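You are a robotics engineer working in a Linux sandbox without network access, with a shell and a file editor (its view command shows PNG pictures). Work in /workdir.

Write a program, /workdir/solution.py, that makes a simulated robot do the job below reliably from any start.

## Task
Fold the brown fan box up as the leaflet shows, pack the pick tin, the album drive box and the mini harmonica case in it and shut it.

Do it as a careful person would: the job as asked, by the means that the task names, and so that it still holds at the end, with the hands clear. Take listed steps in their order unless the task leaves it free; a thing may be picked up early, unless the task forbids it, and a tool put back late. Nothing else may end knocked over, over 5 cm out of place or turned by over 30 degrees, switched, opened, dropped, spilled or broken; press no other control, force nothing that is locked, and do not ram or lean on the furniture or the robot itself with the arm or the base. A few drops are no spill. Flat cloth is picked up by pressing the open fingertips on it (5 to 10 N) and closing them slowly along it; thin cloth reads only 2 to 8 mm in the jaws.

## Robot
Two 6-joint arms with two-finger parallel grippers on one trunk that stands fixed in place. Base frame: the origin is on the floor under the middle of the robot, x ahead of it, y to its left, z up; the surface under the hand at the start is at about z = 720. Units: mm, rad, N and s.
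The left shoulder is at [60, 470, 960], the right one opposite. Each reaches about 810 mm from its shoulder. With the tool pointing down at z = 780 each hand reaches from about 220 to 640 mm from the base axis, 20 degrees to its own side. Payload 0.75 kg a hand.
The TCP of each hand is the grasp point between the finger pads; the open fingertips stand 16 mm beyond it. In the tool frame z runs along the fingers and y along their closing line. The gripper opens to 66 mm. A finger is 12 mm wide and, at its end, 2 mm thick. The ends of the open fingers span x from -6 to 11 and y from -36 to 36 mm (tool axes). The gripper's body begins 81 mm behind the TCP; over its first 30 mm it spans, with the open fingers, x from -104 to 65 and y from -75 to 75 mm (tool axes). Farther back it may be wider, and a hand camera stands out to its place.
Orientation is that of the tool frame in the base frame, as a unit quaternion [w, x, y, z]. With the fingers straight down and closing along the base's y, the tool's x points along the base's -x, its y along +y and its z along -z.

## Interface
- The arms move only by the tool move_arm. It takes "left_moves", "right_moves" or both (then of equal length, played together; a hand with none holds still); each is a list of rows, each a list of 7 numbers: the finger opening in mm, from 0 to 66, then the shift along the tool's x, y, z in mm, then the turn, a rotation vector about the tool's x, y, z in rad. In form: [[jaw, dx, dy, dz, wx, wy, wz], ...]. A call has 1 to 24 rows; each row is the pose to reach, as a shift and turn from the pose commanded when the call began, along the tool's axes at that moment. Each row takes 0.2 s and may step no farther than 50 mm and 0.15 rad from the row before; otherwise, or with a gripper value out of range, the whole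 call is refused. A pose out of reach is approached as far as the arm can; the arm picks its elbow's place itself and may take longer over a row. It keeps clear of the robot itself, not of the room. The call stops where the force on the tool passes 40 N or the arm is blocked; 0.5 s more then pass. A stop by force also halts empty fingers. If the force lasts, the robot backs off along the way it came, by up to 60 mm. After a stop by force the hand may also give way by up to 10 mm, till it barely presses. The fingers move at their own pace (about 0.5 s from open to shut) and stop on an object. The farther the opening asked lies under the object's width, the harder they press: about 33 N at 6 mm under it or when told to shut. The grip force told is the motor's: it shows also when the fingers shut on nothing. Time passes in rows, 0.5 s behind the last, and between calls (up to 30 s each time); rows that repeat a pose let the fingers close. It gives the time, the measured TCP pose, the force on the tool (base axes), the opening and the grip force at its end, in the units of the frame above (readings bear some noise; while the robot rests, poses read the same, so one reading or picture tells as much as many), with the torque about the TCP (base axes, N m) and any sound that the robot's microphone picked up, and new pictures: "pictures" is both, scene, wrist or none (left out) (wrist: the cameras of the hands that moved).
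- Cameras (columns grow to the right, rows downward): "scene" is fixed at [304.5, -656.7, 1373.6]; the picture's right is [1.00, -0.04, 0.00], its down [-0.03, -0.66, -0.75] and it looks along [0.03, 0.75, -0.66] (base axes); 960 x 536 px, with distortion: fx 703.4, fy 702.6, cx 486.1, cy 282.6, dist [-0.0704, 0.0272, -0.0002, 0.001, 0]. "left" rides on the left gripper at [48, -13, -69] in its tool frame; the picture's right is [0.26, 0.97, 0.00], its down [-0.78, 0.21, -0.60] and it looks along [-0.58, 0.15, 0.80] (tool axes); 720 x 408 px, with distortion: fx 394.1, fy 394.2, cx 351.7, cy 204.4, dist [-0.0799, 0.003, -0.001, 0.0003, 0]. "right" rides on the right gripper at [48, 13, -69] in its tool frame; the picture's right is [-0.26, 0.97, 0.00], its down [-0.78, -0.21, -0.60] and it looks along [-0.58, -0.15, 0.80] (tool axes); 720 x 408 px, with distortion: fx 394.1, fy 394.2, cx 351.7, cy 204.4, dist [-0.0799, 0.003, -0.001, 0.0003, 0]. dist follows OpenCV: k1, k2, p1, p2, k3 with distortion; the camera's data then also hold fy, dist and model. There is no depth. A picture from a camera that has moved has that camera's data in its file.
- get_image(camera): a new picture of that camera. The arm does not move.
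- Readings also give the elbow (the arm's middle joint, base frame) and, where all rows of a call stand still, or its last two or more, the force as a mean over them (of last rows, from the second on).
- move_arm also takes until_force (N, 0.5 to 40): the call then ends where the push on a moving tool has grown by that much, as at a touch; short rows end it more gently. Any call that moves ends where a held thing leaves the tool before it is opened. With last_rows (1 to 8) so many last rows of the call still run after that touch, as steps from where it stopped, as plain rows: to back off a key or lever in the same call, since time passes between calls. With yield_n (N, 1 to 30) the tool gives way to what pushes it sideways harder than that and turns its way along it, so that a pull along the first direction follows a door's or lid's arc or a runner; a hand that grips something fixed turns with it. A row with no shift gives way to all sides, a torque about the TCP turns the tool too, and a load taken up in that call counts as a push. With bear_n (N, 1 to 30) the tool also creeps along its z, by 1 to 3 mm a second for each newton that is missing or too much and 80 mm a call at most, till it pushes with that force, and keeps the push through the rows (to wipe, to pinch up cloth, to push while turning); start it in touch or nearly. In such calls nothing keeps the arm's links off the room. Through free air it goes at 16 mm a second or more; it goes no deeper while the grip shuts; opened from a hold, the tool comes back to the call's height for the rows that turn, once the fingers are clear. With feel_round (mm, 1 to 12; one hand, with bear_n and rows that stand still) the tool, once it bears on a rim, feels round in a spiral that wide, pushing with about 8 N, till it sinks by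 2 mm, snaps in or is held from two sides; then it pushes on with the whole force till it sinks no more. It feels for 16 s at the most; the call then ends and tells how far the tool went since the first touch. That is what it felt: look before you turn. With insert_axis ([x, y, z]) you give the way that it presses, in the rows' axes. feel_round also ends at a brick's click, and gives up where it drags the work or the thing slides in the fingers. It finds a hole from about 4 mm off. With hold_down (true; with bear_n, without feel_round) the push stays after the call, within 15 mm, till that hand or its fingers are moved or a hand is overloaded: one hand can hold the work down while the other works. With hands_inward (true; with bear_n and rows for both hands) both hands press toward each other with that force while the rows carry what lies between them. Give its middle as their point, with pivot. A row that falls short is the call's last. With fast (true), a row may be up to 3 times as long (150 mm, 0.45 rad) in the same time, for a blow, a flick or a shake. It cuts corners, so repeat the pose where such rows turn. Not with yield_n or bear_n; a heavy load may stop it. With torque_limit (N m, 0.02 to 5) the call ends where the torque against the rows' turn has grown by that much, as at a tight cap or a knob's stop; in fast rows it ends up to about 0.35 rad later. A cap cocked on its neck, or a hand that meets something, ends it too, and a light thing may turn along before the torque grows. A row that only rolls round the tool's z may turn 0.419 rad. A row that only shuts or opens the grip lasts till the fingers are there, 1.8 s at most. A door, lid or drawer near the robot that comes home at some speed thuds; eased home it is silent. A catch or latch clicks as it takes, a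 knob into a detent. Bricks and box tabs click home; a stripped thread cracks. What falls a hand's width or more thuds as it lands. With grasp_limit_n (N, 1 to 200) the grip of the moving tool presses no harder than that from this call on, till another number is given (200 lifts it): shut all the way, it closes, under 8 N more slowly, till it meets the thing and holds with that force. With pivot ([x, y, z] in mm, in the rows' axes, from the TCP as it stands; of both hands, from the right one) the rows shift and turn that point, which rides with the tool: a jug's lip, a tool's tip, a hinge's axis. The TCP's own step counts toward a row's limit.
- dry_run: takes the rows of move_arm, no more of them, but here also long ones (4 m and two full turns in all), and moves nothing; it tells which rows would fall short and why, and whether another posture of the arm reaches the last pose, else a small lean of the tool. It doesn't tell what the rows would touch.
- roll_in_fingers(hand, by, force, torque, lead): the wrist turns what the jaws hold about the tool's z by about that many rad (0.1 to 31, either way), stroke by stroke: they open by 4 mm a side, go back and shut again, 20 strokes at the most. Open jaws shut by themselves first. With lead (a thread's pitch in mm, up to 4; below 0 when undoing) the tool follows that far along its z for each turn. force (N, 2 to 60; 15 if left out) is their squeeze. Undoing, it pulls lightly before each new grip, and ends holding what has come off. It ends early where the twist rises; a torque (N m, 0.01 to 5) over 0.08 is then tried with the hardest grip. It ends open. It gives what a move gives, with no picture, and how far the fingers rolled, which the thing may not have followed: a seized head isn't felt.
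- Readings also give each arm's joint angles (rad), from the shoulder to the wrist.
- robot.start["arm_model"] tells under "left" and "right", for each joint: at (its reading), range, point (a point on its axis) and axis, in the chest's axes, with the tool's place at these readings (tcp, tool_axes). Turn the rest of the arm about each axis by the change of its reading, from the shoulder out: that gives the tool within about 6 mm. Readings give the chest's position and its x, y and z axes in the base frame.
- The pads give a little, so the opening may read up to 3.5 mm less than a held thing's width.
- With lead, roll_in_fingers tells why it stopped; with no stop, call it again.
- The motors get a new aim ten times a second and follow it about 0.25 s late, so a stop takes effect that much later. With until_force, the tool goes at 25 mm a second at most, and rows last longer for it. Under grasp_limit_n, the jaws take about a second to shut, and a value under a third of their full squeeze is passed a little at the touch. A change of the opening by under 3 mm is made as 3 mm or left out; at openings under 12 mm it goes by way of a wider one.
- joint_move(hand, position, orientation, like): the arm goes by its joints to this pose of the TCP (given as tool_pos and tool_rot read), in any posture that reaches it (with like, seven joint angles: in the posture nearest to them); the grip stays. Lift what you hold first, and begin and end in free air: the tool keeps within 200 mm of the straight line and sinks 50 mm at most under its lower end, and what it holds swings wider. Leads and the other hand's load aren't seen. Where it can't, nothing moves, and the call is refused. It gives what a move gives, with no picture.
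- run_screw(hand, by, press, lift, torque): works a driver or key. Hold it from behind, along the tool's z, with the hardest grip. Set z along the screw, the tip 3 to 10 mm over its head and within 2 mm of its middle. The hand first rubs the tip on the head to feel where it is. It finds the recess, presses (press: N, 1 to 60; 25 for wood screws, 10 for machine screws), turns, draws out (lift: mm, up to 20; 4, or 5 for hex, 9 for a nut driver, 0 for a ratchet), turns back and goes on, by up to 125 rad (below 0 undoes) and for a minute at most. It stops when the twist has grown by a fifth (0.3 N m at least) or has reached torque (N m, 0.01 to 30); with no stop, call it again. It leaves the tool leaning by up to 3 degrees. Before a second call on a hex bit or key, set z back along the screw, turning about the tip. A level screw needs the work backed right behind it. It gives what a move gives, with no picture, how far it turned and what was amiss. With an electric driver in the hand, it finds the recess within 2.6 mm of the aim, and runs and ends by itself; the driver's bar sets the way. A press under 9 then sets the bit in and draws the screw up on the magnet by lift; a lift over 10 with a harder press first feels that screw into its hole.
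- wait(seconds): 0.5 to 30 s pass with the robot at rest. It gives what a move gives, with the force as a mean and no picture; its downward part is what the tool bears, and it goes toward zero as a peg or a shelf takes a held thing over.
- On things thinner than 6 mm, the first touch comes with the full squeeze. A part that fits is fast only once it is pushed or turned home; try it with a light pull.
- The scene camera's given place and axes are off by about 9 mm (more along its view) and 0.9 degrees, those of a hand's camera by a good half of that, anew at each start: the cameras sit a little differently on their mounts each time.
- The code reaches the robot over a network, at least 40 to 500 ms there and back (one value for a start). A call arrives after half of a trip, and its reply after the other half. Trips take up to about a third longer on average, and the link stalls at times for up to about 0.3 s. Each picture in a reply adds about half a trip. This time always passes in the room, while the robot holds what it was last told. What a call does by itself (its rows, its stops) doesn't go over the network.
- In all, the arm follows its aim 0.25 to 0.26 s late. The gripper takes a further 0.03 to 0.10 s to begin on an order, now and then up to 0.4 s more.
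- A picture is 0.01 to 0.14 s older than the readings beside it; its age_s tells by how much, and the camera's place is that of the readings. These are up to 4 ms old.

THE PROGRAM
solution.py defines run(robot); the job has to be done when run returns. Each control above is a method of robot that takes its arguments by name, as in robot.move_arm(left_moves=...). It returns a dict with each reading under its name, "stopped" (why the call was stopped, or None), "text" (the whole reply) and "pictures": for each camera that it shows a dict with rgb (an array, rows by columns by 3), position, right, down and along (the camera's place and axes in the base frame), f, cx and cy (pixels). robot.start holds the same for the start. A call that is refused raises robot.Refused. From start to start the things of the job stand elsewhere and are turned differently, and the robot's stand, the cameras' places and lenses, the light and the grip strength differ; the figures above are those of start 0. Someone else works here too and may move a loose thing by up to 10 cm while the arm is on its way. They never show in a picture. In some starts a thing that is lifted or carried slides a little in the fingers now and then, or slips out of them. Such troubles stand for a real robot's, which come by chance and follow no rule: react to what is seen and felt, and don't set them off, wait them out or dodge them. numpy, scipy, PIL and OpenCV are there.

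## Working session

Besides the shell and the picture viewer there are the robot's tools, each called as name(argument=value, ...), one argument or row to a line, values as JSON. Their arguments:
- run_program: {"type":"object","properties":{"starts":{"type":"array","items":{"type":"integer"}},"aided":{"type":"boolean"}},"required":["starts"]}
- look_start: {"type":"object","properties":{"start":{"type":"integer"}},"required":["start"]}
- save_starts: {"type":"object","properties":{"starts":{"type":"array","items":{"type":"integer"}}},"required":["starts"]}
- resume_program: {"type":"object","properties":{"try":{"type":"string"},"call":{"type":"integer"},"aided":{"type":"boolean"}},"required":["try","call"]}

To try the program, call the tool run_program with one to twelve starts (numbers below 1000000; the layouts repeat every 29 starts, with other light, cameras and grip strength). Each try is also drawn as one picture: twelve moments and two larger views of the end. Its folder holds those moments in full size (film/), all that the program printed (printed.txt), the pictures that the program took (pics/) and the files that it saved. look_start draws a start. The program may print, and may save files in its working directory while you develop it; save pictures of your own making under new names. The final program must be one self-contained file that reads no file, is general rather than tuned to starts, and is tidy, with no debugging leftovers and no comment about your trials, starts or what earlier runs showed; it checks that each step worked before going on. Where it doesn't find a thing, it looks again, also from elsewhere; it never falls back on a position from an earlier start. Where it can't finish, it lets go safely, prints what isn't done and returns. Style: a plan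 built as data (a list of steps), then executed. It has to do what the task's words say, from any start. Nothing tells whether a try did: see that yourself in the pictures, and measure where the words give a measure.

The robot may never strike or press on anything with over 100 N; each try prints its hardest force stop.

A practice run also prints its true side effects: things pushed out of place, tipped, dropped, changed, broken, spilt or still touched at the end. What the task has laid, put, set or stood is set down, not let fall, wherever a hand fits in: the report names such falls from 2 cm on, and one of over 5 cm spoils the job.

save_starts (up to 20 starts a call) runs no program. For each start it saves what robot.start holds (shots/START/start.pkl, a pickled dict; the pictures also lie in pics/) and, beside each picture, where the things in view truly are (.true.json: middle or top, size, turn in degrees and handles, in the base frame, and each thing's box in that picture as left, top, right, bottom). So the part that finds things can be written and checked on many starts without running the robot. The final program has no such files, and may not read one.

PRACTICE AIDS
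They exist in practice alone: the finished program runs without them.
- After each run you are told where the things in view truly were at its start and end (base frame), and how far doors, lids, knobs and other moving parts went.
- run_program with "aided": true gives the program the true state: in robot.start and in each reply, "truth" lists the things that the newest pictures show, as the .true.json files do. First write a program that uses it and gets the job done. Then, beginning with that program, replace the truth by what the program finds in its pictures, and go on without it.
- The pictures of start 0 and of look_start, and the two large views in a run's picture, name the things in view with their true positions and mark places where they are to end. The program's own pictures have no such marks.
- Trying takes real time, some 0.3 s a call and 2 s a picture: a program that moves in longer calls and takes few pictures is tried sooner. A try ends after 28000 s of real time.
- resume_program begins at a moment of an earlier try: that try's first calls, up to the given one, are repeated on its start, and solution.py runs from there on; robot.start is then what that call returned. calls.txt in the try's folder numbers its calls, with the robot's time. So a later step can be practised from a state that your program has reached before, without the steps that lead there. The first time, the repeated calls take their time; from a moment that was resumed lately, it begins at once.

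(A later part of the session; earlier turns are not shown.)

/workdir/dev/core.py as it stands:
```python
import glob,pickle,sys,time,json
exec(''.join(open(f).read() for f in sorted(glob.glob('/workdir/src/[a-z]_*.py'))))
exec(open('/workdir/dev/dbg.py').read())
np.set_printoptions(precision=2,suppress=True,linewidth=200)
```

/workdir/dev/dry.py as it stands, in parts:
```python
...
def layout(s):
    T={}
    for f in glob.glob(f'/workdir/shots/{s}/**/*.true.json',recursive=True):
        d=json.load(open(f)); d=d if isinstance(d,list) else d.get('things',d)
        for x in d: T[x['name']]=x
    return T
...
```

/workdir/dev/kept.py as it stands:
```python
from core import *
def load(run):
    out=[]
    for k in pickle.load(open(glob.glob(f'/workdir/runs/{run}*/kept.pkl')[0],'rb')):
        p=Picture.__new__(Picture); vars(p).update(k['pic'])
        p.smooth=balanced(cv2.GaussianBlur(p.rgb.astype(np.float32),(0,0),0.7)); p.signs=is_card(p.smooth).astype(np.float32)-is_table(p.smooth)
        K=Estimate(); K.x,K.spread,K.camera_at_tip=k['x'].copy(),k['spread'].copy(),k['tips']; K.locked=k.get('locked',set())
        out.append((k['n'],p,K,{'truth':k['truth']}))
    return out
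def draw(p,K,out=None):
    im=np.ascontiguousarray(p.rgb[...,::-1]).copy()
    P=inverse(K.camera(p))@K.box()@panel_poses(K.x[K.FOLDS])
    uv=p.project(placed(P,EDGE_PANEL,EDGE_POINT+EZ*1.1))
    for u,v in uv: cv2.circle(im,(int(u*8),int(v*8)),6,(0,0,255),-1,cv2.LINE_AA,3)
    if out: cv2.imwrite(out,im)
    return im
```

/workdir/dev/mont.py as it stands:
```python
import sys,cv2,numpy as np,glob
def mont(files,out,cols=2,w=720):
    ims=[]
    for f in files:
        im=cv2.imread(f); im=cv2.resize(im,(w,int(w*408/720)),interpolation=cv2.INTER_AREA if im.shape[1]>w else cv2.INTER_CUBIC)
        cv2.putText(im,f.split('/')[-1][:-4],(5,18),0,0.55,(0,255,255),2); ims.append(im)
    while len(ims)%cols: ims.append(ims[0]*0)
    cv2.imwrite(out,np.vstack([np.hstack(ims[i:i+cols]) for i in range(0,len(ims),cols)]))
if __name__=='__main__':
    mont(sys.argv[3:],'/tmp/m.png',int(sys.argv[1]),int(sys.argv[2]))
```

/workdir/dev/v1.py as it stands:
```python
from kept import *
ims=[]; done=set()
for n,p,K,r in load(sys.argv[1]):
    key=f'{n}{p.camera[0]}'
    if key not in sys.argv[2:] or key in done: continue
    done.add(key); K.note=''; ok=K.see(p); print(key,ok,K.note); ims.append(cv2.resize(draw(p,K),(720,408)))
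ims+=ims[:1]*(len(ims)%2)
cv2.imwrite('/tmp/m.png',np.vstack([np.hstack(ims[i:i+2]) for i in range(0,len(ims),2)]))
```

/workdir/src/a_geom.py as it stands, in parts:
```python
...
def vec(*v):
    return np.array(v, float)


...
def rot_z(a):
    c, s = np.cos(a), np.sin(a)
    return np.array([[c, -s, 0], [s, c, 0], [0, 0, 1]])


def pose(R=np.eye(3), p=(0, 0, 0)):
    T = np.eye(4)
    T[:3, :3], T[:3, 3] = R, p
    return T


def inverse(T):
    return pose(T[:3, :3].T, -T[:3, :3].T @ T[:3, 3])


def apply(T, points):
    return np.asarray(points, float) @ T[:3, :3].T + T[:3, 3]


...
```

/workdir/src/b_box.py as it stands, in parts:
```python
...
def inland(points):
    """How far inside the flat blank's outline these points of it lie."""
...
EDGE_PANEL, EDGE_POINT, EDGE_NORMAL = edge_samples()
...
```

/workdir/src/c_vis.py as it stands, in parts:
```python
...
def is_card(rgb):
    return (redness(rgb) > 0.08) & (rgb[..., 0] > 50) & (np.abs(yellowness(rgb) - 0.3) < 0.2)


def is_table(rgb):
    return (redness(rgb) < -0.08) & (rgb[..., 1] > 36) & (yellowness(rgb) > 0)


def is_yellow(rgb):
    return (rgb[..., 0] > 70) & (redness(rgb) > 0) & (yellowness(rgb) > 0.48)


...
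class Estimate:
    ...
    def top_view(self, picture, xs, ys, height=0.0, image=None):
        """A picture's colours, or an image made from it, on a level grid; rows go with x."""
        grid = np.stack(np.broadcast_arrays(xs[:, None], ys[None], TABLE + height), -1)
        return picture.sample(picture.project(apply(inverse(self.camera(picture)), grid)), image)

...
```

run_program(
  starts=[13,28,1,9,12,16],
  aided=true,
)

```text
start 13: the program ran to its end; ended at 1207 s after 600 calls; force stops 0; side effects: fb tray was pushed out of place; ts shirt was pushed out of place; picture: runs/072_start13/film.png
truly, at the start (base frame, mm): brown fan box middle [396.0, 299.0, 722.0], turned 179.0 degrees; pick tin middle [416.0, -125.0, 732.0], turned -74.0 degrees; brown fan box inside top [396.0, 297.0, 723.0], turned 179.0 degrees; album drive box middle [486.0, -99.0, 733.0], turned -69.0 degrees; mini harmonica case middle [551.0, -75.0, 734.0], turned -65.0 degrees; brown fan box back wall middle [395.0, 205.0, 722.0], turned to 0.2 degrees (shut 90.0, open 0.0); brown fan box right back ear middle [285.0, 208.0, 722.0], turned to 0.2 degrees (shut 90.0, open 0.0); brown fan box lid middle [394.0, 117.0, 721.0], turned to 0.0 degrees (shut 90.0, open 0.0); brown fan box right side middle [286.0, 300.0, 722.0], turned to -0.0 degrees (shut 90.0, open 0.0); brown fan box right lid wing middle [294.0, 116.0, 722.0], turned to 0.0 degrees (shut 90.0, open 0.0); brown fan box left back ear middle [505.0, 204.0, 722.0], turned to 0.2 degrees (shut 90.0, open 0.0); brown fan box left lid wing middle [494.0, 113.0, 721.0], turned to 0.0 degrees (shut 90.0, open 0.0); brown fan box left side middle [507.0, 297.0, 722.0], turned to -0.0 degrees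 (shut 90.0, open 0.0); brown fan box front wall middle [398.0, 392.0, 722.0], turned to 0.3 degrees (shut 90.0, open 0.0); brown fan box lid flap middle [392.0, 34.0, 721.0], turned to 0.0 degrees (shut 90.0, open 0.0); brown fan box right front ear middle [287.0, 395.0, 722.0], turned to -0.0 degrees (shut 90.0, open 0.0)
truly, at the end (base frame, mm): brown fan box middle [351.0, -2.0, 721.0], turned 1.0 degrees; pick tin middle [394.0, 6.0, 731.0], turned -89.0 degrees; brown fan box inside top [351.0, -1.0, 723.0], turned 1.0 degrees; album drive box middle [341.0, 6.0, 732.0], turned -89.0 degrees; mini harmonica case middle [593.0, -152.0, 734.0], turned -71.0 degrees; brown fan box wall top middle [353.0, -68.0, 770.0], turned to 82.8 degrees (shut 90.0, open 0.0); brown fan box right lid wing middle [426.0, 135.0, 816.0], turned to 102.9 degrees (shut 90.0, open 0.0); brown fan box lid flap middle [347.0, 183.0, 870.0], turned to 48.3 degrees (shut 90.0, open 0.0); brown fan box inner wall middle [353.0, -64.0, 747.0], turned to 96.3 degrees (shut 90.0, open 0.0); brown fan box lid middle [348.0, 145.0, 802.0], turned to 8.3 degrees (shut 90.0, open 0.0); brown fan box right side middle [438.0, 0.0, 746.0], turned to 90.5 degrees (shut 90.0, open 0.0); brown fan box front wall middle [353.0, -72.0, 746.0], turned to 89.4 degrees (shut 90.0, open 0.0); brown fan box left lid wing middle [270.0, 131.0, 816.0], turned to 102.6 degrees (shut 90.0, open 0.0); brown fan box right back ear middle [409.0, 66.0, 745.0], turned to 86.8 degrees (shut 90.0, open 0.0); brown fan box left side middle [266.0, -4.0, 746.0], turned to 91.5 degrees (shut 90.0, open 0.0); brown fan box left back ear middle [291.0, 62.0, 745.0], turned to 89.9 degrees (shut 90.0, open 0.0)
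truly, parts that move: brown fan box back wall turns from 90 (shut) to 0 (open) degrees: 0.2 at the start, -0.8 to 90.5 on the way, 41.2 at the end; brown fan box right back ear turns from 90 (shut) to 0 (open) degrees: 0.2 at the start, -77.8 to 154.2 on the way, 86.8 at the end; brown fan box lid turns from 90 (shut) to 0 (open) degrees: 0 at the start, -0.2 to 23.1 on the way, 8.3 at the end; brown fan box right side turns from 90 (shut) to 0 (open) degrees: -0 at the start, -0 to 160.6 on the way, 90.5 at the end; brown fan box right lid wing turns from 90 (shut) to 0 (open) degrees: 0 at the start, 0 to 172 on the way, 102.9 at the end; brown fan box left back ear turns from 90 (shut) to 0 (open) degrees: 0.2 at the start, -78.9 to 161.3 on the way, 89.9 at the end; brown fan box left lid wing turns from 90 (shut) to 0 (open) degrees: 0 at the start, 0 to 172 on the way, 102.6 at the end; brown fan box left side turns from 90 (shut) to 0 (open) degrees: -0 at the start, -0 to 161.3 on the way, 91.5 at the end
room -84.0 357.0 618.0
!! FAILED place 94 the arm was stopped: out of reach
288 r [ -2 -60   7] e[-2  2 -1] F[0 0 1] w20 | inner=101 front=89 top=72 stopped in row 4 (right hand): the held thing left the tool; the commanded pose is now the measur
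!! FAILED w- 390 the wing- stands at 70 degrees
!! FAILED harm 530 the mini harmonica case is not to be seen
!! FAILED harm 562 the mini harmonica case is not to be seen
!! FAILED harm 594 the mini harmonica case is not to be seen
!! gave up
top=83 inner=97 s-=92 be-=90 fe-=90 s+=91 be+=88 fe+=91 front=90 w+=103 w-=103 flap=48 lid=8 back=42

start 28: the program ran to its end; ended at 802 s after 435 calls; force stops 2, the hardest at 43 N; side effects: none; picture: runs/072_start28/film.png
truly, at the start (base frame, mm): brown fan box middle [463.0, 245.0, 722.0], turned -14.0 degrees; pick tin middle [518.0, -114.0, 732.0], turned 100.0 degrees; brown fan box inside top [464.0, 246.0, 723.0], turned -14.0 degrees; album drive box middle [446.0, -133.0, 733.0], turned 105.0 degrees; mini harmonica case middle [378.0, -150.0, 734.0], turned 109.0 degrees; brown fan box left front ear middle [333.0, 179.0, 722.0], turned to -0.0 degrees (shut 90.0, open 0.0); brown fan box front wall middle [441.0, 154.0, 722.0], turned to -0.0 degrees (shut 90.0, open 0.0); brown fan box left side middle [356.0, 271.0, 722.0], turned to -0.0 degrees (shut 90.0, open 0.0); brown fan box wall top middle [434.0, 128.0, 722.0], turned to 0.0 degrees (shut 90.0, open 0.0); brown fan box inner wall middle [428.0, 101.0, 722.0], turned to 0.0 degrees (shut 90.0, open 0.0); merchandise tray middle [448.0, -132.0, 725.0], turned 104.0 degrees; brown fan box left back ear middle [378.0, 361.0, 721.0], turned to 0.0 degrees (shut 90.0, open 0.0); brown fan box back wall middle [485.0, 335.0, 721.0], turned to 0.0 degrees (shut 90.0, open 0.0); brown fan box right front ear middle [548.0, 126.0, 722.0], turned to -0.0 degrees (shut 90.0, open 0.0); brown fan box right side middle [571.0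, 218.0, 722.0], turned to -0.0 degrees (shut 90.0, open 0.0); folded tour t-shirt middle [431.0, -341.0, 772.0], turned -90.0 degrees
truly, at the end (base frame, mm): brown fan box middle [352.0, 4.0, 721.0], turned 1.0 degrees; brown fan box inside top [352.0, 6.0, 723.0], turned 1.0 degrees; folded tour t-shirt middle [431.0, -341.0, 772.0], turned -90.0 degrees; folded tour t-shirt middle [427.0, -339.0, 751.0], turned -89.0 degrees; tour t-shirt middle [369.0, 563.0, 756.0], its own corners (two of the hem, then the upper outer ends) [[361.0, 478.0, 722.0], [343.0, 569.0, 722.0], [471.0, 579.0, 721.0], [295.0, 505.0, 721.0]], the middle of its top edge [439.0, 650.0, 727.0], 17% lying open; folded tour t-shirt middle [427.0, -345.0, 730.0], turned -91.0 degrees; merchandise tray middle [448.0, -132.0, 725.0], turned 104.0 degrees
truly, parts that move: brown fan box left front ear turns from 90 (shut) to 0 (open) degrees: -0 at the start, -77.8 to 164.8 on the way, 89.6 at the end; brown fan box front wall turns from 90 (shut) to 0 (open) degrees: -0 at the start, -0.2 to 90.5 on the way, 89.4 at the end; brown fan box left side turns from 90 (shut) to 0 (open) degrees: -0 at the start, -0 to 160.6 on the way, 91.1 at the end; brown fan box wall top turns from 90 (shut) to 0 (open) degrees: 0 at the start, -0.2 to 98.6 on the way, 88.1 at the end; brown fan box inner wall turns from 90 (shut) to 0 (open) degrees: 0 at the start, 0 to 109.2 on the way, 91.9 at the end; brown fan box left back ear turns from 90 (shut) to 0 (open) degrees: 0 at the start, -77.7 to 159 on the way, 89.5 at the end; brown fan box back wall turns from 90 (shut) to 0 (open) degrees: 0 at the start, -1.1 to 90.5 on the way, 87.4 at the end; brown fan box right front ear turns from 90 (shut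) to 0 (open) degrees: -0 at the start, -78.2 to 156.1 on the way, 89.6 at the end
room -69.0 453.0 633.0
272 l [-93 199   4] e[-4  1 -1] F[1 0 1] w66 |  stopped in row 6 (left hand): the force on the tool passed its limit at 42 N (the readings are from after the stop); the c
!! FAILED w- 272 the arm was stopped: stopped in row 6 (left hand): the force on the tool passed its limit at 42 N (the readings are from after the stop); the commanded p
287 l [-92 200   4] e[-3  2 -1] F[-5  2  9] w66 |  stopped in row 7 (left hand): the force on the tool passed its limit at 43 N (the readings are from after the stop); th
!! FAILED w- 287 the arm was stopped: stopped in row 7 (left hand): the force on the tool passed its limit at 43 N (the readings are from after the stop); the commanded p
== end @ 435
s-=92 fe-=90 be-=90 s+=91 fe+=89 be+=89 inner=93 top=88 front=90 w+=103 w-=102 lid=92 flap=86 back=88

start 1: the program ran to its end; ended at 825 s after 406 calls; force stops 0; side effects: none; picture: runs/072_start1/film.png
truly, at the start (base frame, mm): brown fan box middle [326.0, 45.0, 721.0], turned -152.0 degrees; pick tin middle [307.0, -354.0, 732.0], turned -93.0 degrees; brown fan box inside top [327.0, 44.0, 723.0], turned -152.0 degrees; album drive box middle [381.0, -351.0, 733.0], turned -88.0 degrees; mini harmonica case middle [451.0, -349.0, 734.0], turned -84.0 degrees; brown fan box right side middle [228.0, -7.0, 721.0], turned to 0.0 degrees (shut 90.0, open 0.0); brown fan box back wall middle [370.0, -37.0, 721.0], turned to -0.0 degrees (shut 90.0, open 0.0); brown fan box right back ear middle [272.0, -89.0, 721.0], turned to 0.0 degrees (shut 90.0, open 0.0); brown fan box front wall middle [282.0, 127.0, 721.0], turned to -0.0 degrees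 (shut 90.0, open 0.0); brown fan box right front ear middle [183.0, 76.0, 721.0], turned to -0.0 degrees (shut 90.0, open 0.0); merchandise tray middle [379.0, -352.0, 725.0], turned -88.0 degrees; brown fan box wall top middle [269.0, 151.0, 721.0], turned to -0.0 degrees (shut 90.0, open 0.0); brown fan box left side middle [423.0, 97.0, 721.0], turned to 0.0 degrees (shut 90.0, open 0.0); brown fan box inner wall middle [256.0, 175.0, 721.0], turned to 0.0 degrees (shut 90.0, open 0.0); brown fan box lid middle [412.0, -115.0, 721.0], turned to -0.0 degrees (shut 90.0, open 0.0); brown fan box right lid wing middle [325.0, -165.0, 721.0], turned to 0.0 degrees (shut 90.0, open 0.0)
truly, at the end (base frame, mm): tour t-shirt middle [370.0, 362.0, 757.0], its own corners (two of the hem, then the upper outer ends) [[360.0, 278.0, 722.0], [343.0, 370.0, 722.0], [471.0, 379.0, 721.0], [295.0, 305.0, 721.0]], the middle of its top edge [439.0, 450.0, 727.0], 17% lying open; folded tour t-shirt middle [431.0, -541.0, 772.0], turned -90.0 degrees; folded tour t-shirt middle [427.0, -539.0, 751.0], turned -89.0 degrees; merchandise tray middle [379.0, -352.0, 725.0], turned -88.0 degrees; folded tour t-shirt middle [427.0, -545.0, 730.0], turned -91.0 degrees; brown fan box wall top middle [357.0, -162.0, 770.0], turned to 80.9 degrees (shut 90.0, open 0.0); brown fan box front wall middle [357.0, -165.0, 746.0], turned to 89.5 degrees (shut 90.0, open 0.0); brown fan box lid flap middle [357.0, -154.0, 751.0], turned to 87.4 degrees (shut 90.0, open 0.0); brown fan box inner wall middle [357.0, -158.0, 747.0], turned to 98.1 degrees (shut 90.0, open 0.0); brown fan box lid middle [357.0, -89.0, 770.0], turned to 92.1 degrees (shut 90.0, open 0.0); brown fan box left lid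 wing middle [278.0, -93.0, 752.0], turned to 102.1 degrees (shut 90.0, open 0.0)
truly, parts that move: brown fan box right side turns from 90 (shut) to 0 (open) degrees: 0 at the start, -0.1 to 160.8 on the way, 90.5 at the end; brown fan box back wall turns from 90 (shut) to 0 (open) degrees: -0 at the start, -0.9 to 90.6 on the way, 87.4 at the end; brown fan box right back ear turns from 90 (shut) to 0 (open) degrees: 0 at the start, -78.2 to 154 on the way, 89.4 at the end; brown fan box front wall turns from 90 (shut) to 0 (open) degrees: -0 at the start, -0.2 to 90.4 on the way, 89.5 at the end; brown fan box right front ear turns from 90 (shut) to 0 (open) degrees: -0 at the start, -78.3 to 155.9 on the way, 89.6 at the end; brown fan box wall top turns from 90 (shut) to 0 (open) degrees: -0 at the start, -0.1 to 86.2 on the way, 80.9 at the end; brown fan box left side turns from 90 (shut) to 0 (open) degrees: 0 at the start, 0 to 160.9 on the way, 89.1 at the end; brown fan box inner wall turns from 90 (shut) to 0 (open) degrees: 0 at the start, 0 to 110.3 on the way, 98.1 at the end
room -294.0 255.0 612.0
219 r [ -4 -55   5] e[-4  0  2] F[ 6  6 -4] w34 | inner=65 top=86 stopped in row 3 (right hand): the held thing left the tool; the commanded pose is now the measured one
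335 r [ -45 -265   82] e[ -88 -269    3] F[-2  0  0] w0 |  stopped in row 6 (right hand): the held thing left the tool; the commanded pose is now the measured one
!! FAILED tin 335 the arm was stopped: stopped in row 6 (right hand): the held thing left the tool; the commanded pose is now the measured one
== end @ 406
s-=89 be-=89 fe-=89 s+=90 be+=90 fe+=90 inner=98 top=81 front=90 back=88 w+=103 w-=103 flap=87 lid=92

start 9: the program ran to its end; ended at 922 s after 420 calls; force stops 0; side effects: none; picture: runs/072_start9/film.png
truly, at the start (base frame, mm): brown fan box middle [274.0, 242.0, 721.0], turned -141.0 degrees; pick tin middle [371.0, -126.0, 732.0], turned -98.0 degrees; brown fan box inside top [275.0, 241.0, 723.0], turned -141.0 degrees; album drive box middle [445.0, -131.0, 733.0], turned -94.0 degrees; mini harmonica case middle [515.0, -136.0, 734.0], turned -89.0 degrees; merchandise tray middle [443.0, -131.0, 725.0], turned -94.0 degrees; brown fan box right lid wing middle [310.0, 36.0, 721.0], turned to 0.0 degrees (shut 90.0, open 0.0); brown fan box back wall middle [332.0, 169.0, 721.0], turned to -0.0 degrees (shut 90.0, open 0.0); brown fan box left back ear middle [418.0, 239.0, 721.0], turned to 0.0 degrees (shut 90.0, open 0.0); brown fan box lid middle [387.0, 101.0, 721.0], turned to -0.0 degrees (shut 90.0, open 0.0); brown fan box lid flap middle [439.0, 35.0, 721.0], turned to 0.0 degrees (shut 90.0, open 0.0); brown fan box left lid wing middle [467.0, 161.0, 721.0], turned to 0.0 degrees (shut 90.0, open 0.0); brown fan box left side middle [360.0, 311.0, 721.0], turned to 0.0 degrees (shut 90.0, open 0.0); folded tour t-shirt middle [381.0, -341.0, 772.0], turned -90.0 degrees; brown fan box right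 back ear middle [245.0, 101.0, 721.0], turned to 0.0 degrees (shut 90.0, open 0.0); folded tour t-shirt middle [377.0, -339.0, 751.0], turned -89.0 degrees
truly, at the end (base frame, mm): brown fan box middle [355.0, -7.0, 721.0], turned 0.0 degrees; pick tin middle [398.0, -1.0, 731.0], turned -91.0 degrees; brown fan box inside top [355.0, -6.0, 723.0], turned 0.0 degrees; folded tour t-shirt middle [381.0, -341.0, 772.0], turned -90.0 degrees; folded tour t-shirt middle [377.0, -339.0, 751.0], turned -89.0 degrees; tour t-shirt middle [320.0, 563.0, 757.0], its own corners (two of the hem, then the upper outer ends) [[310.0, 478.0, 722.0], [293.0, 570.0, 722.0], [421.0, 579.0, 721.0], [245.0, 505.0, 721.0]], the middle of its top edge [389.0, 650.0, 727.0], 17% lying open; folded tour t-shirt middle [377.0, -345.0, 730.0], turned -91.0 degrees; merchandise tray middle [445.0, -137.0, 725.0], turned -91.0 degrees; brown fan box wall top middle [355.0, -73.0, 770.0], turned to 84.7 degrees (shut 90.0, open 0.0)
truly, parts that move: brown fan box right lid wing turns from 90 (shut) to 0 (open) degrees: 0 at the start, 0 to 172 on the way, 102.5 at the end; brown fan box back wall turns from 90 (shut) to 0 (open) degrees: -0 at the start, -1.4 to 90.5 on the way, 87.6 at the end; brown fan box left back ear turns from 90 (shut) to 0 (open) degrees: 0 at the start, -78.9 to 152.2 on the way, 89.4 at the end; brown fan box lid turns from 90 (shut) to 0 (open) degrees: -0 at the start, -0.6 to 94.8 on the way, 94.8 at the end; brown fan box lid flap turns from 90 (shut) to 0 (open) degrees: 0 at the start, 0 to 125.4 on the way, 84.8 at the end; brown fan box left lid wing turns from 90 (shut) to 0 (open) degrees: 0 at the start, 0 to 171.1 on the way, 101.5 at the end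; brown fan box left side turns from 90 (shut) to 0 (open) degrees: 0 at the start, 0 to 161 on the way, 90 at the end; brown fan box right back ear turns from 90 (shut) to 0 (open) degrees: 0 at the start, -77.4 to 155.9 on the way, 89.5 at the end
room -75.0 453.0 621.0
== end @ 420
s-=90 be-=90 fe-=90 s+=92 fe+=90 be+=90 inner=94 top=85 front=90 w+=103 lid=95 w-=102 flap=85 back=87

start 12: the program ran to its end; ended at 818 s after 396 calls; force stops 0; side effects: none; picture: runs/072_start12/film.png
truly, at the start (base frame, mm): brown fan box middle [422.0, 25.0, 721.0], turned -159.0 degrees; pick tin middle [321.0, -351.0, 732.0], turned -93.0 degrees; brown fan box inside top [422.0, 24.0, 723.0], turned -159.0 degrees; album drive box middle [395.0, -350.0, 733.0], turned -89.0 degrees; mini harmonica case middle [465.0, -349.0, 734.0], turned -85.0 degrees; merchandise tray middle [393.0, -350.0, 725.0], turned -89.0 degrees; folded tour t-shirt middle [431.0, -541.0, 772.0], turned -90.0 degrees; folded tour t-shirt middle [427.0, -539.0, 751.0], turned -89.0 degrees; folded tour t-shirt middle [427.0, -545.0, 730.0], turned -91.0 degrees; brown fan box right side middle [318.0, -15.0, 721.0], turned to 0.0 degrees (shut 90.0, open 0.0); brown fan box right front ear middle [284.0, 74.0, 721.0], turned to -0.0 degrees (shut 90.0, open 0.0); brown fan box right lid wing middle [395.0, -183.0, 721.0], turned to 0.0 degrees (shut 90.0, open 0.0); brown fan box right back ear middle [352.0, -101.0, 721.0], turned to 0.0 degrees (shut 90.0, open 0.0); brown fan box front wall middle [388.0, 112.0, 721.0], turned to -0.0 degrees (shut 90.0, open 0.0); brown fan box wall top middle [378.0, 138.0, 721.0], turned to -0.0 degrees (shut 90.0, open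 0.0); brown fan box back wall middle [455.0, -62.0, 721.0], turned to -0.0 degrees (shut 90.0, open 0.0)
truly, at the end (base frame, mm): brown fan box middle [354.0, -101.0, 721.0], turned -3.0 degrees; tour t-shirt middle [370.0, 362.0, 757.0], its own corners (two of the hem, then the upper outer ends) [[360.0, 278.0, 722.0], [343.0, 370.0, 722.0], [471.0, 379.0, 721.0], [295.0, 305.0, 721.0]], the middle of its top edge [439.0, 450.0, 727.0], 17% lying open; folded tour t-shirt middle [431.0, -541.0, 772.0], turned -90.0 degrees; folded tour t-shirt middle [427.0, -539.0, 751.0], turned -89.0 degrees; merchandise tray middle [393.0, -350.0, 725.0], turned -89.0 degrees; folded tour t-shirt middle [427.0, -545.0, 730.0], turned -91.0 degrees; brown fan box wall top middle [351.0, -167.0, 770.0], turned to 82.1 degrees (shut 90.0, open 0.0); brown fan box front wall middle [351.0, -170.0, 746.0], turned to 89.5 degrees (shut 90.0, open 0.0); brown fan box inner wall middle [351.0, -163.0, 747.0], turned to 96.9 degrees (shut 90.0, open 0.0); brown fan box lid flap middle [351.0, -159.0, 749.0], turned to 86.8 degrees (shut 90.0, open 0.0); brown fan box lid middle [354.0, -94.0, 769.0], turned to 92.9 degrees (shut 90.0, open 0.0); brown fan box right lid wing middle [432.0, -100.0, 751.0], turned to 102.4 degrees (shut 90.0, open 0.0); brown fan box right side middle [440.0, -105.0, 746.0], turned to 89.6 degrees (shut 90.0, open 0.0)
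truly, parts that move: brown fan box right side turns from 90 (shut) to 0 (open) degrees: 0 at the start, 0 to 160.4 on the way, 89.6 at the end; brown fan box right front ear turns from 90 (shut) to 0 (open) degrees: -0 at the start, -77.1 to 90 on the way, 89.6 at the end; brown fan box right lid wing turns from 90 (shut) to 0 (open) degrees: 0 at the start, -0.1 to 172 on the way, 102.4 at the end; brown fan box right back ear turns from 90 (shut) to 0 (open) degrees: 0 at the start, -77 to 154.8 on the way, 89.4 at the end; brown fan box front wall turns from 90 (shut) to 0 (open) degrees: -0 at the start, -0 to 90.5 on the way, 89.5 at the end; brown fan box wall top turns from 90 (shut) to 0 (open) degrees: -0 at the start, -0.3 to 97.8 on the way, 82.1 at the end; brown fan box back wall turns from 90 (shut) to 0 (open) degrees: -0 at the start, -0.9 to 90.6 on the way, 87.4 at the end; brown fan box lid flap turns from 90 (shut) to 0 (open) degrees: 0 at the start, 0 to 127.7 on the way, 86.8 at the end
room -291.0 255.0 600.0
229 r [  0 -61   6] e[ 0  1 -1] F[1 2 0] w20 | inner=90 top=76 stopped in row 4 (right hand): the held thing left the tool; the commanded pose is now the measured one
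== end @ 396
s-=90 be-=89 fe-=89 s+=90 be+=90 fe+=89 inner=97 top=82 front=90 w+=103 w-=103 flap=87 lid=93 back=87

start 16: the program ran to its end; ended at 640 s after 331 calls; force stops 3, the hardest at 47 N; side effects: fb tray was pushed out of place; ts pile was pushed out of place; ts shirt was pushed out of place; picture: runs/072_start16/film.png
truly, at the start (base frame, mm): brown fan box middle [373.0, 98.0, 722.0], turned 33.0 degrees; pick tin middle [320.0, -311.0, 732.0], turned -91.0 degrees; brown fan box inside top [372.0, 100.0, 723.0], turned 33.0 degrees; album drive box middle [394.0, -307.0, 733.0], turned -87.0 degrees; mini harmonica case middle [464.0, -304.0, 734.0], turned -83.0 degrees; merchandise tray middle [392.0, -307.0, 725.0], turned -87.0 degrees; brown fan box front wall middle [423.0, 20.0, 722.0], turned to -0.0 degrees (shut 90.0, open 0.0); brown fan box left side middle [280.0, 38.0, 722.0], turned to 0.0 degrees (shut 90.0, open 0.0); brown fan box left front ear middle [332.0, -41.0, 722.0], turned to 0.0 degrees (shut 90.0, open 0.0); brown fan box wall top middle [438.0, -3.0, 722.0], turned to 0.0 degrees (shut 90.0, open 0.0); brown fan box inner wall middle [453.0, -26.0, 722.0], turned to 0.0 degrees (shut 90.0, open 0.0); brown fan box back wall middle [322.0, 177.0, 722.0], turned to 0.5 degrees (shut 90.0, open 0.0); brown fan box left back ear middle [230.0, 116.0, 722.0], turned to -0.0 degrees (shut 90.0, open 0.0); folded tour t-shirt middle [431.0, -491.0, 772.0], turned -90.0 degrees; brown fan box right side middle [466.0, 158.0, 722.0], turned to -0.0 degrees (shut 90.0, open 0.0); brown fan box right front ear middle [517.0, 79.0, 722.0], turned to -0.0 degrees (shut 90.0, open 0.0)
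truly, at the end (base frame, mm): brown fan box middle [344.0, -93.0, 721.0], turned -11.0 degrees; pick tin middle [308.0, -444.0, 732.0], turned -104.0 degrees; brown fan box inside top [344.0, -92.0, 723.0], turned -11.0 degrees; album drive box middle [380.0, -453.0, 733.0], turned -99.0 degrees; mini harmonica case middle [450.0, -460.0, 734.0], turned -94.0 degrees; brown fan box inner wall middle [327.0, -179.0, 780.0], turned to 73.9 degrees (shut 90.0, open 0.0); brown fan box right side middle [428.0, -110.0, 746.0], turned to 91.9 degrees (shut 90.0, open 0.0); brown fan box right back ear middle [414.0, -38.0, 745.0], turned to 85.4 degrees (shut 90.0, open 0.0); brown fan box right front ear middle [387.0, -169.0, 745.0], turned to 88.5 degrees (shut 90.0, open 0.0); brown fan box left back ear middle [298.0, -19.0, 745.0], turned to 92.1 degrees (shut 90.0, open 0.0); brown fan box left side middle [260.0, -77.0, 746.0], turned to 91.9 degrees (shut 90.0, open 0.0); brown fan box left front ear middle [276.0, -148.0, 745.0], turned to 88.6 degrees (shut 90.0, open 0.0); brown fan box front wall middle [328.0, -177.0, 740.0], turned to 48.5 degrees (shut 90.0, open 0.0); brown fan box back wall middle [361.0, -2.0, 722.0], turned to 0.5 degrees (shut 90.0, open 0.0); brown fan box lid middle [378.0, 85.0, 723.0], turned to 0.8 degrees (shut 90.0, open 0.0); brown fan box right lid wing middle [477.0, 68.0, 723.0], turned to 0.1 degrees (shut 90.0, open 0.0)
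truly, parts that move: brown fan box front wall turns from 90 (shut) to 0 (open) degrees: -0 at the start, -0.3 to 89.5 on the way, 48.5 at the end; brown fan box left side turns from 90 (shut) to 0 (open) degrees: 0 at the start, 0 to 161.4 on the way, 91.9 at the end; brown fan box left front ear turns from 90 (shut) to 0 (open) degrees: 0 at the start, -78.9 to 158.5 on the way, 88.6 at the end; brown fan box wall top turns from 90 (shut) to 0 (open) degrees: 0 at the start, -0.2 to 34 on the way, 14.5 at the end; brown fan box inner wall turns from 90 (shut) to 0 (open) degrees: 0 at the start, 0 to 127.8 on the way, 73.9 at the end; brown fan box back wall turns from 90 (shut) to 0 (open) degrees: 0.5 at the start, 0 to 4.8 on the way, 0.5 at the end; brown fan box left back ear turns from 90 (shut) to 0 (open) degrees: -0 at the start, -78.9 to 164.7 on the way, 92.1 at the end; brown fan box right side turns from 90 (shut) to 0 (open) degrees: -0 at the start, -0.2 to 161.1 on the way, 91.9 at the end
room -282.0 99.0 645.0
284 r [-18 -78  16] e[-18 -13 -50] F[-3 -4 -2] w36 | front=82 inner=119 back=5 box[-11 -26] -0 tilt 5 stopped in row 6 (right hand): the force on the tool passed its limi
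!! FAILED roll 284 the arm was stopped: stopped in row 6 (right hand): the force on the tool passed its limit at 40 N (the readings are from after the stop); the commande
304 r [ -3 -51  32] e[-3  1 10] F[3 2 1] w48 | inner=76 top=11 front=83 fe+=93 fe-=91 stopped in row 8 (right hand): the force on the tool passed its limit at 47 N (the r
!! FAILED roll 304 the arm was stopped: stopped in row 8 (right hand): the force on the tool passed its limit at 47 N (the readings are from after the stop); the commande
322 r [ -2 -58  37] e[-2 -6 15] F[ 3  5 -1] w42 | top=15 front=73 fe+=89 fe-=109 s+=92 stopped in row 6 (right hand): the force on the tool passed its limit at 40 N (the 
!! FAILED roll 322 the arm was stopped: stopped in row 6 (right hand): the force on the tool passed its limit at 40 N (the readings are from after the stop); the commande
!! gave up
flap=2 w+=0 fe-=89 w-=1 s-=92 be-=92 s+=92 be+=86 fe+=89 lid=2 inner=74 top=14 front=49 back=1
```

```bash
cd /workdir; for s in 13 16; do sed -n '/== free/,/== s-/p' runs/072_start$s/full.txt | cut -c1-200 | grep -v "see " | head -30; done; rm -f /tmp/m.png; python dev/mont.py 3 480 runs/072_start16/film/0{0,1,2,3,4,5}_*.png runs/072_start13/film/0{0,1,2}_*.png
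```

```text
== free @ 27
34 l [  52 -152  318] e[1 1 2] F[-1  1 -4] w0 |  tou->[370 552 755] y0 
47 l [  5 102   4] e[1 1 1] F[ 1 -1 -6] w0 |  pic->[-37 360  12] y-71 alb->[-104  329   13] y-66 min->[-167  298   14] y-62 box[ 0 34] -1 
50 l [  51 -194  319] e[0 0 2] F[-6  2  3] w0 |  tou->[365 532 751] y0 
52 r [  0 277 345] e[-1  0 -1] F[ 7  7 -5] w66 |  mer->[ 487 -113  725] y-66 
63 l [  1 100   2] e[ 1  0 -1] F[ 0  1 -5] w0 |  pic->[-64 353  12] y-64 alb->[-125  311   13] y-59 min->[-182  270   14] y-55 box[-3 33] -3 
66 l [  55 -226  319] e[0 1 3] F[-6  3  2] w0 |  tou->[363 509 749] y0 box[-3 -5] -3 
68 r [ -2 244 345] e[-1  0 -1] F[ 7  8 -5] w66 |  mer->[ 496 -135  725] y-59 box[-3 -5] -2 
room -84.0 357.0 618.0
== place @ 88
94 l [-116  -76    2] e[ 0 -5 -2] F[ 7 -6 10] w0 r [104 125   4] e[1 5 0] F[ 0 10 10] w0 | top=1 inner=1 box[-38 -11] -53 right hand out of reach, approached as far as the arm can: row 24 (row 24: the
!! FAILED place 94 the arm was stopped: out of reach
97 r [  5 595 321] e[1 0 2] F[-7 -2  2] w0 |  tou->[433 450 747] y0 box[-38 -10] -53 
106 l [  4 -12   2] e[ 3 -2 -2] F[10  3  9] w0 r [-53 194   4] e[ 0 -1 -1] F[ 0 -7  8] w0 |  min->[ -73 -233   14] y-55 box[-73  76] -69 
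117 l [119  34   4] e[ 0 -1  1] F[ 0 -2 -4] w0 r [-159  -52    7] e[ 3 -4  2] F[ 3  0 -7] w0 |  pic->[  29 -237   12] y-80 alb->[ 102 -230   13] y-76 min->[ 172 -222   14] y-71 box[-54 -13] -47 
126 l [-13 259   0] e[-4  3 -3] F[-2  2  7] w0 r [ -50 -146    2] e[-3 -3 -1] F[-3 -3 13] w0 | top=-0 
== s- @ 133
== free @ 27
34 l [190 419 322] e[-1 -1  3] F[ 5 -5  1] w0 |  tou->[372 336 751] y0 
47 l [-58 -37  10] e[-1 -5  7] F[-1  6 -1] w0 |  pic->[-225 -127   12] y-96 alb->[-166 -172   13] y-91 min->[-110 -213   14] y-86 box[-32 -51] 1 
50 l [247 468 321] e[0 0 2] F[ 5 -5  2] w0 |  tou->[373 279 750] y0 mer->[ 393 -318  725] y-91 box[18 26] 1 
63 l [-61 -26   8] e[ 0 -1  2] F[ 1  1 -3] w0 |  pic->[-221 -102   12] y-100 alb->[-168 -154   13] y-95 min->[-117 -201   14] y-90 box[-20 -32] 4 
66 l [290 508 321] e[ 0 -1  3] F[ 4 -5  2] w0 |  mer->[ 401 -346  725] y-95 tou->[368 239 750] y0 box[33 39] 4 
room -282.0 99.0 645.0
== place @ 92
97 l [ 48 259   1] e[ 1  3 -2] F[0 0 6] w0 r [   6 -103    1] e[-4  2 -2] F[-5  2  7] w0 | flap=-2 w+=2 
98 l [109  86  10] e[-2 -6  7] F[ 0  4 -2] w0 r [-175 -130    5] e[ 4 -2  2] F[ 2  0 -6] w0 | fe-=1 w+=0 pic->[-128 -213   12] y-104 alb->[ -57 -227   13] y-99 min->[  12 -238   14] y-94 mer->[ 379 -4
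101 r [ -43 -197  319] e[-1  0  1] F[ 0 -1 -5] w0 |  tou->[416 150 746] y0 box[36 -4] 3 tilt 1 
103 l [ 24 101 243] e[-2 -1 -2] F[-10  10  -2] w0 |  tou->[420 149 746] y0 box[40 -2] 3 tilt 1 
105 l [-28 256  80] e[0 0 0] F[ 9 -7 -3] w66 |  tou->[441 143 746] y0 box[ 6 -1] 0 tilt 1 
107 l [-30 258   2] e[-1  2 -2] F[2 0 8] w0 r [ -14 -144    1] e[-4 -1 -2] F[-7 -2 12] w0 | flap=-1 
108 l [-120  228    4] e[3 0 1] F[ 3 -3 -3] w0 r [ -67 -167    4] e[6 0 1] F[ 6  2 -4] w0 | flap=3 w-=1 tou->[423 144 745] y0 box[-58 -23] 6 tilt 1 
== s- @ 114
```

View /tmp/m.png

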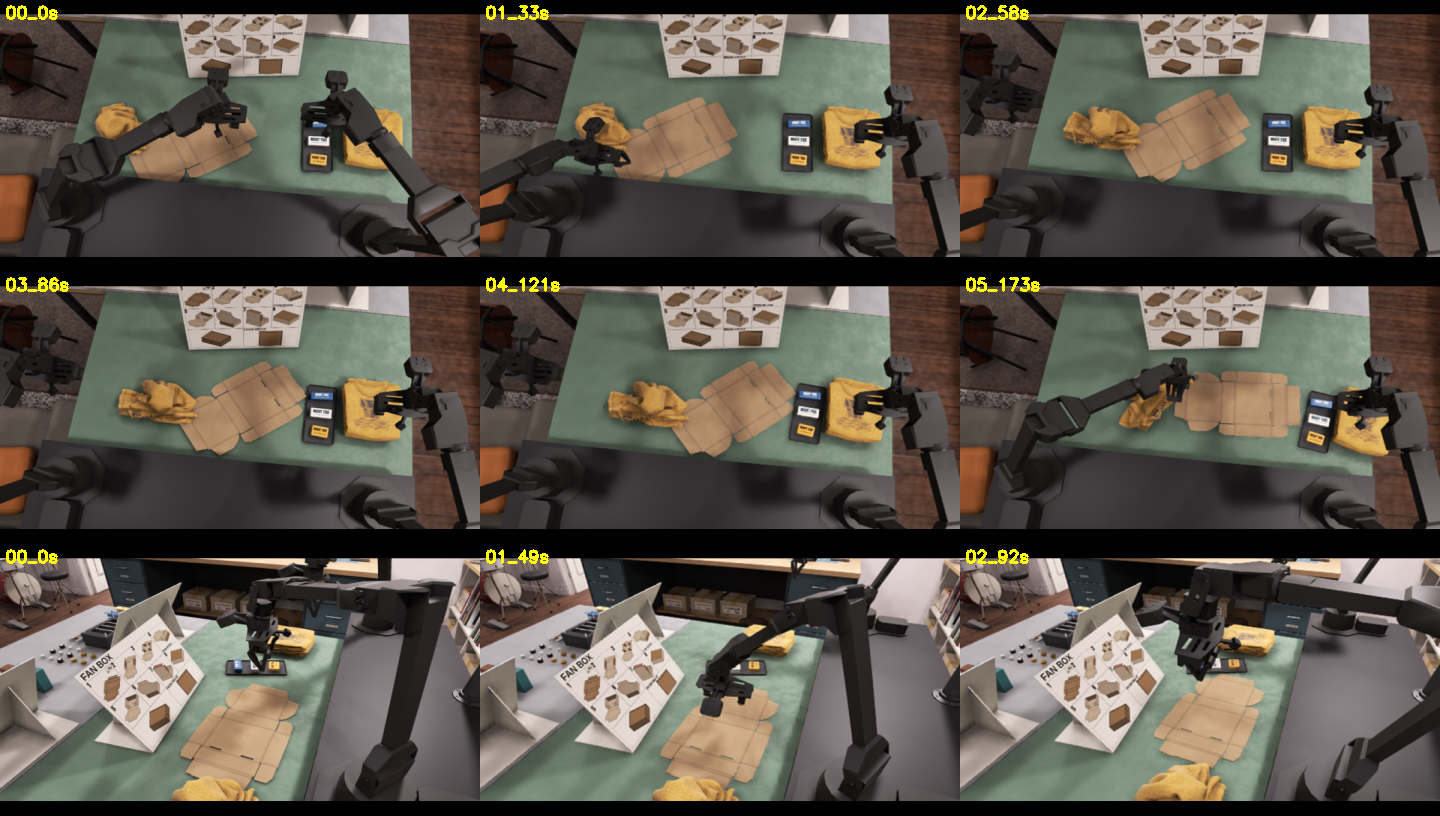

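```bash
cd /workdir/dev; cat > ov.py <<'E'
from kept import *
from dry import layout
L=[l for l in load('068_start5') if l[0]<=28]; K=L[-1][2]
xs,ys=np.arange(230,520,1.),np.arange(340,640,1.)
tv=[K.top_view(p,xs,ys) for n,p,_,r in L]
m=~np.any([is_table(t)|is_card(t)&~is_yellow(t)&(ys<380)[None] for t in tv],0)&np.any([is_yellow(t) for t in tv],0)
m=cv2.morphologyEx(m.astype(np.uint8),cv2.MORPH_OPEN,np.ones((7,7)))
c=vec(370,513); P=np.argwhere(m)[::7]+(xs[0],ys[0])-c
print(P.min(0),P.max(0))
for s in range(29):
    T=layout(s); b=T['brown fan box']; B=pose(rot_z(np.radians(b['yaw'])),(*b['centre'][:2],0))
    f=T.get('folded tour t-shirt'); 
    if f is None: print(s,'?'); continue
    ref=min([x for fn in glob.glob(f'/workdir/shots/{s}/**/*.true.json',recursive=True) for x in (lambda d:d if isinstance(d,list) else d.get('things',d))(json.load(open(fn))) if x['name']=='folded tour t-shirt'],key=lambda x:-x['centre'][2])
    cs=vec(ref['centre'][0]-61,ref['centre'][1]+903)
    Q=apply(inverse(B),np.c_[P+cs,P[:,0]*0]); d=inland(Q)
    gap=np.min(np.linalg.norm(Q[::5,None,:2]-EDGE_POINT[None,::2,:2],axis=2))
    an=max([abs(v.get('now',0)) for v in T.values()])
    print(s,cs,'yaw',b['yaw'],'overlap',(d>0).sum()*7,'depth',d.max().round(),'gap',gap.round(),'z',b['centre'][2],'angle',an)
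E
python ov.py
```

```text
[-100. -110.] [111. 126.]
0 [370. 512.] yaw 152.0 overlap 0 depth 0.0 gap 22.0 z 721.0 angle 0
1 ?
2 ?
3 ?
4 [370. 462.] yaw -162.0 overlap 0 depth 0.0 gap 68.0 z 721.0 angle 0
5 ?
6 [370. 512.] yaw 150.0 overlap 0 depth 0.0 gap 78.0 z 721.0 angle 0
7 [320. 412.] yaw 156.0 overlap 0 depth 0.0 gap 29.0 z 721.0 angle 0
8 ?
9 [320. 562.] yaw -141.0 overlap 0 depth 0.0 gap 36.0 z 721.0 angle 0
10 [370. 412.] yaw -17.0 overlap 0 depth 0.0 gap 44.0 z 721.0 angle 0
11 [320. 562.] yaw 179.0 overlap 0 depth 0.0 gap 66.0 z 721.0 angle 0
12 [370. 362.] yaw -159.0 overlap 0 depth 0.0 gap 69.0 z 721.0 angle 0
13 ?
14 [370. 562.] yaw -178.0 overlap 0 depth 0.0 gap 74.0 z 721.0 angle 0
15 ?
16 [370. 412.] yaw 33.0 overlap 3955 depth 43.0 gap 1.0 z 722.0 angle 0.5
17 [370. 462.] yaw 8.0 overlap 336 depth 13.0 gap 2.0 z 722.0 angle 0.2
18 ?
19 ?
20 ?
21 [370. 412.] yaw -22.0 overlap 0 depth 0.0 gap 21.0 z 721.0 angle 0
22 ?
23 ?
24 [370. 512.] yaw 136.0 overlap 0 depth 0.0 gap 38.0 z 721.0 angle 0
25 ?
26 ?
27 [320. 562.] yaw 19.0 overlap 0 depth 0.0 gap 7.0 z 721.0 angle 0
28 [370. 562.] yaw -14.0 overlap 7 depth 1.0 gap 3.0 z 722.0 angle 0
```

```bash
cd /workdir/dev; python - <<'E'
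from core import *
from dry import layout
for s in range(29):
    T=layout(s); b=T['brown fan box']
    an={k[14:]:v['now'] for k,v in T.items() if abs(v.get('now',0))>0.05}
    if an or b['centre'][2]>721: print(s,b['centre'],b['yaw'],b.get('foot_top_z'),an)
E
ls /workdir/runs/072_start16/pics | head -40; rm -f /tmp/m.png; python v1.py 072_start16 12l 14l 16l 18l 19l 20l 21l 23l| head
```

```text
13 [396.0, 299.0, 722.0] 179.0 [720.0, 724.0] {'back wall': 0.2, 'right back ear': 0.2, 'left back ear': 0.2, 'front wall': 0.3}
16 [373.0, 98.0, 722.0] 33.0 [720.0, 723.0] {'back wall': 0.5}
17 [441.0, 89.0, 722.0] 8.0 [720.0, 723.0] {'back wall': 0.2}
26 [368.0, 176.0, 722.0] -153.0 [720.0, 724.0] {'back wall': 0.2, 'front wall': 0.2, 'left back ear': 0.2, 'right back ear': 0.2, 'lid': 0.1}
28 [463.0, 245.0, 722.0] -14.0 [720.0, 723.0] {}
000_left.json
000_left.png
000_right.json
000_right.png
000_scene.json
000_scene.png
003_scene.json
003_scene.png
005_right.json
005_right.png
007_right.json
007_right.png
011_left.json
011_left.png
014_left.json
014_left.png
017_left.json
017_left.png
019_left.json
019_left.png
022_left.json
022_left.png
025_left.json
025_left.png
028_left.json
028_left.png
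031_left.json
031_left.png
033_left.json
033_left.png
044_scene.json
044_scene.png
046_right.json
046_right.png
048_right.json
048_right.png
052_left.json
052_left.png
055_left.json
055_left.png
12l True l132/1/2
14l True l53/7/1
16l True l74/1/2
18l True l108/7/5
21l True l194/2/4
23l True l183/0/4
```

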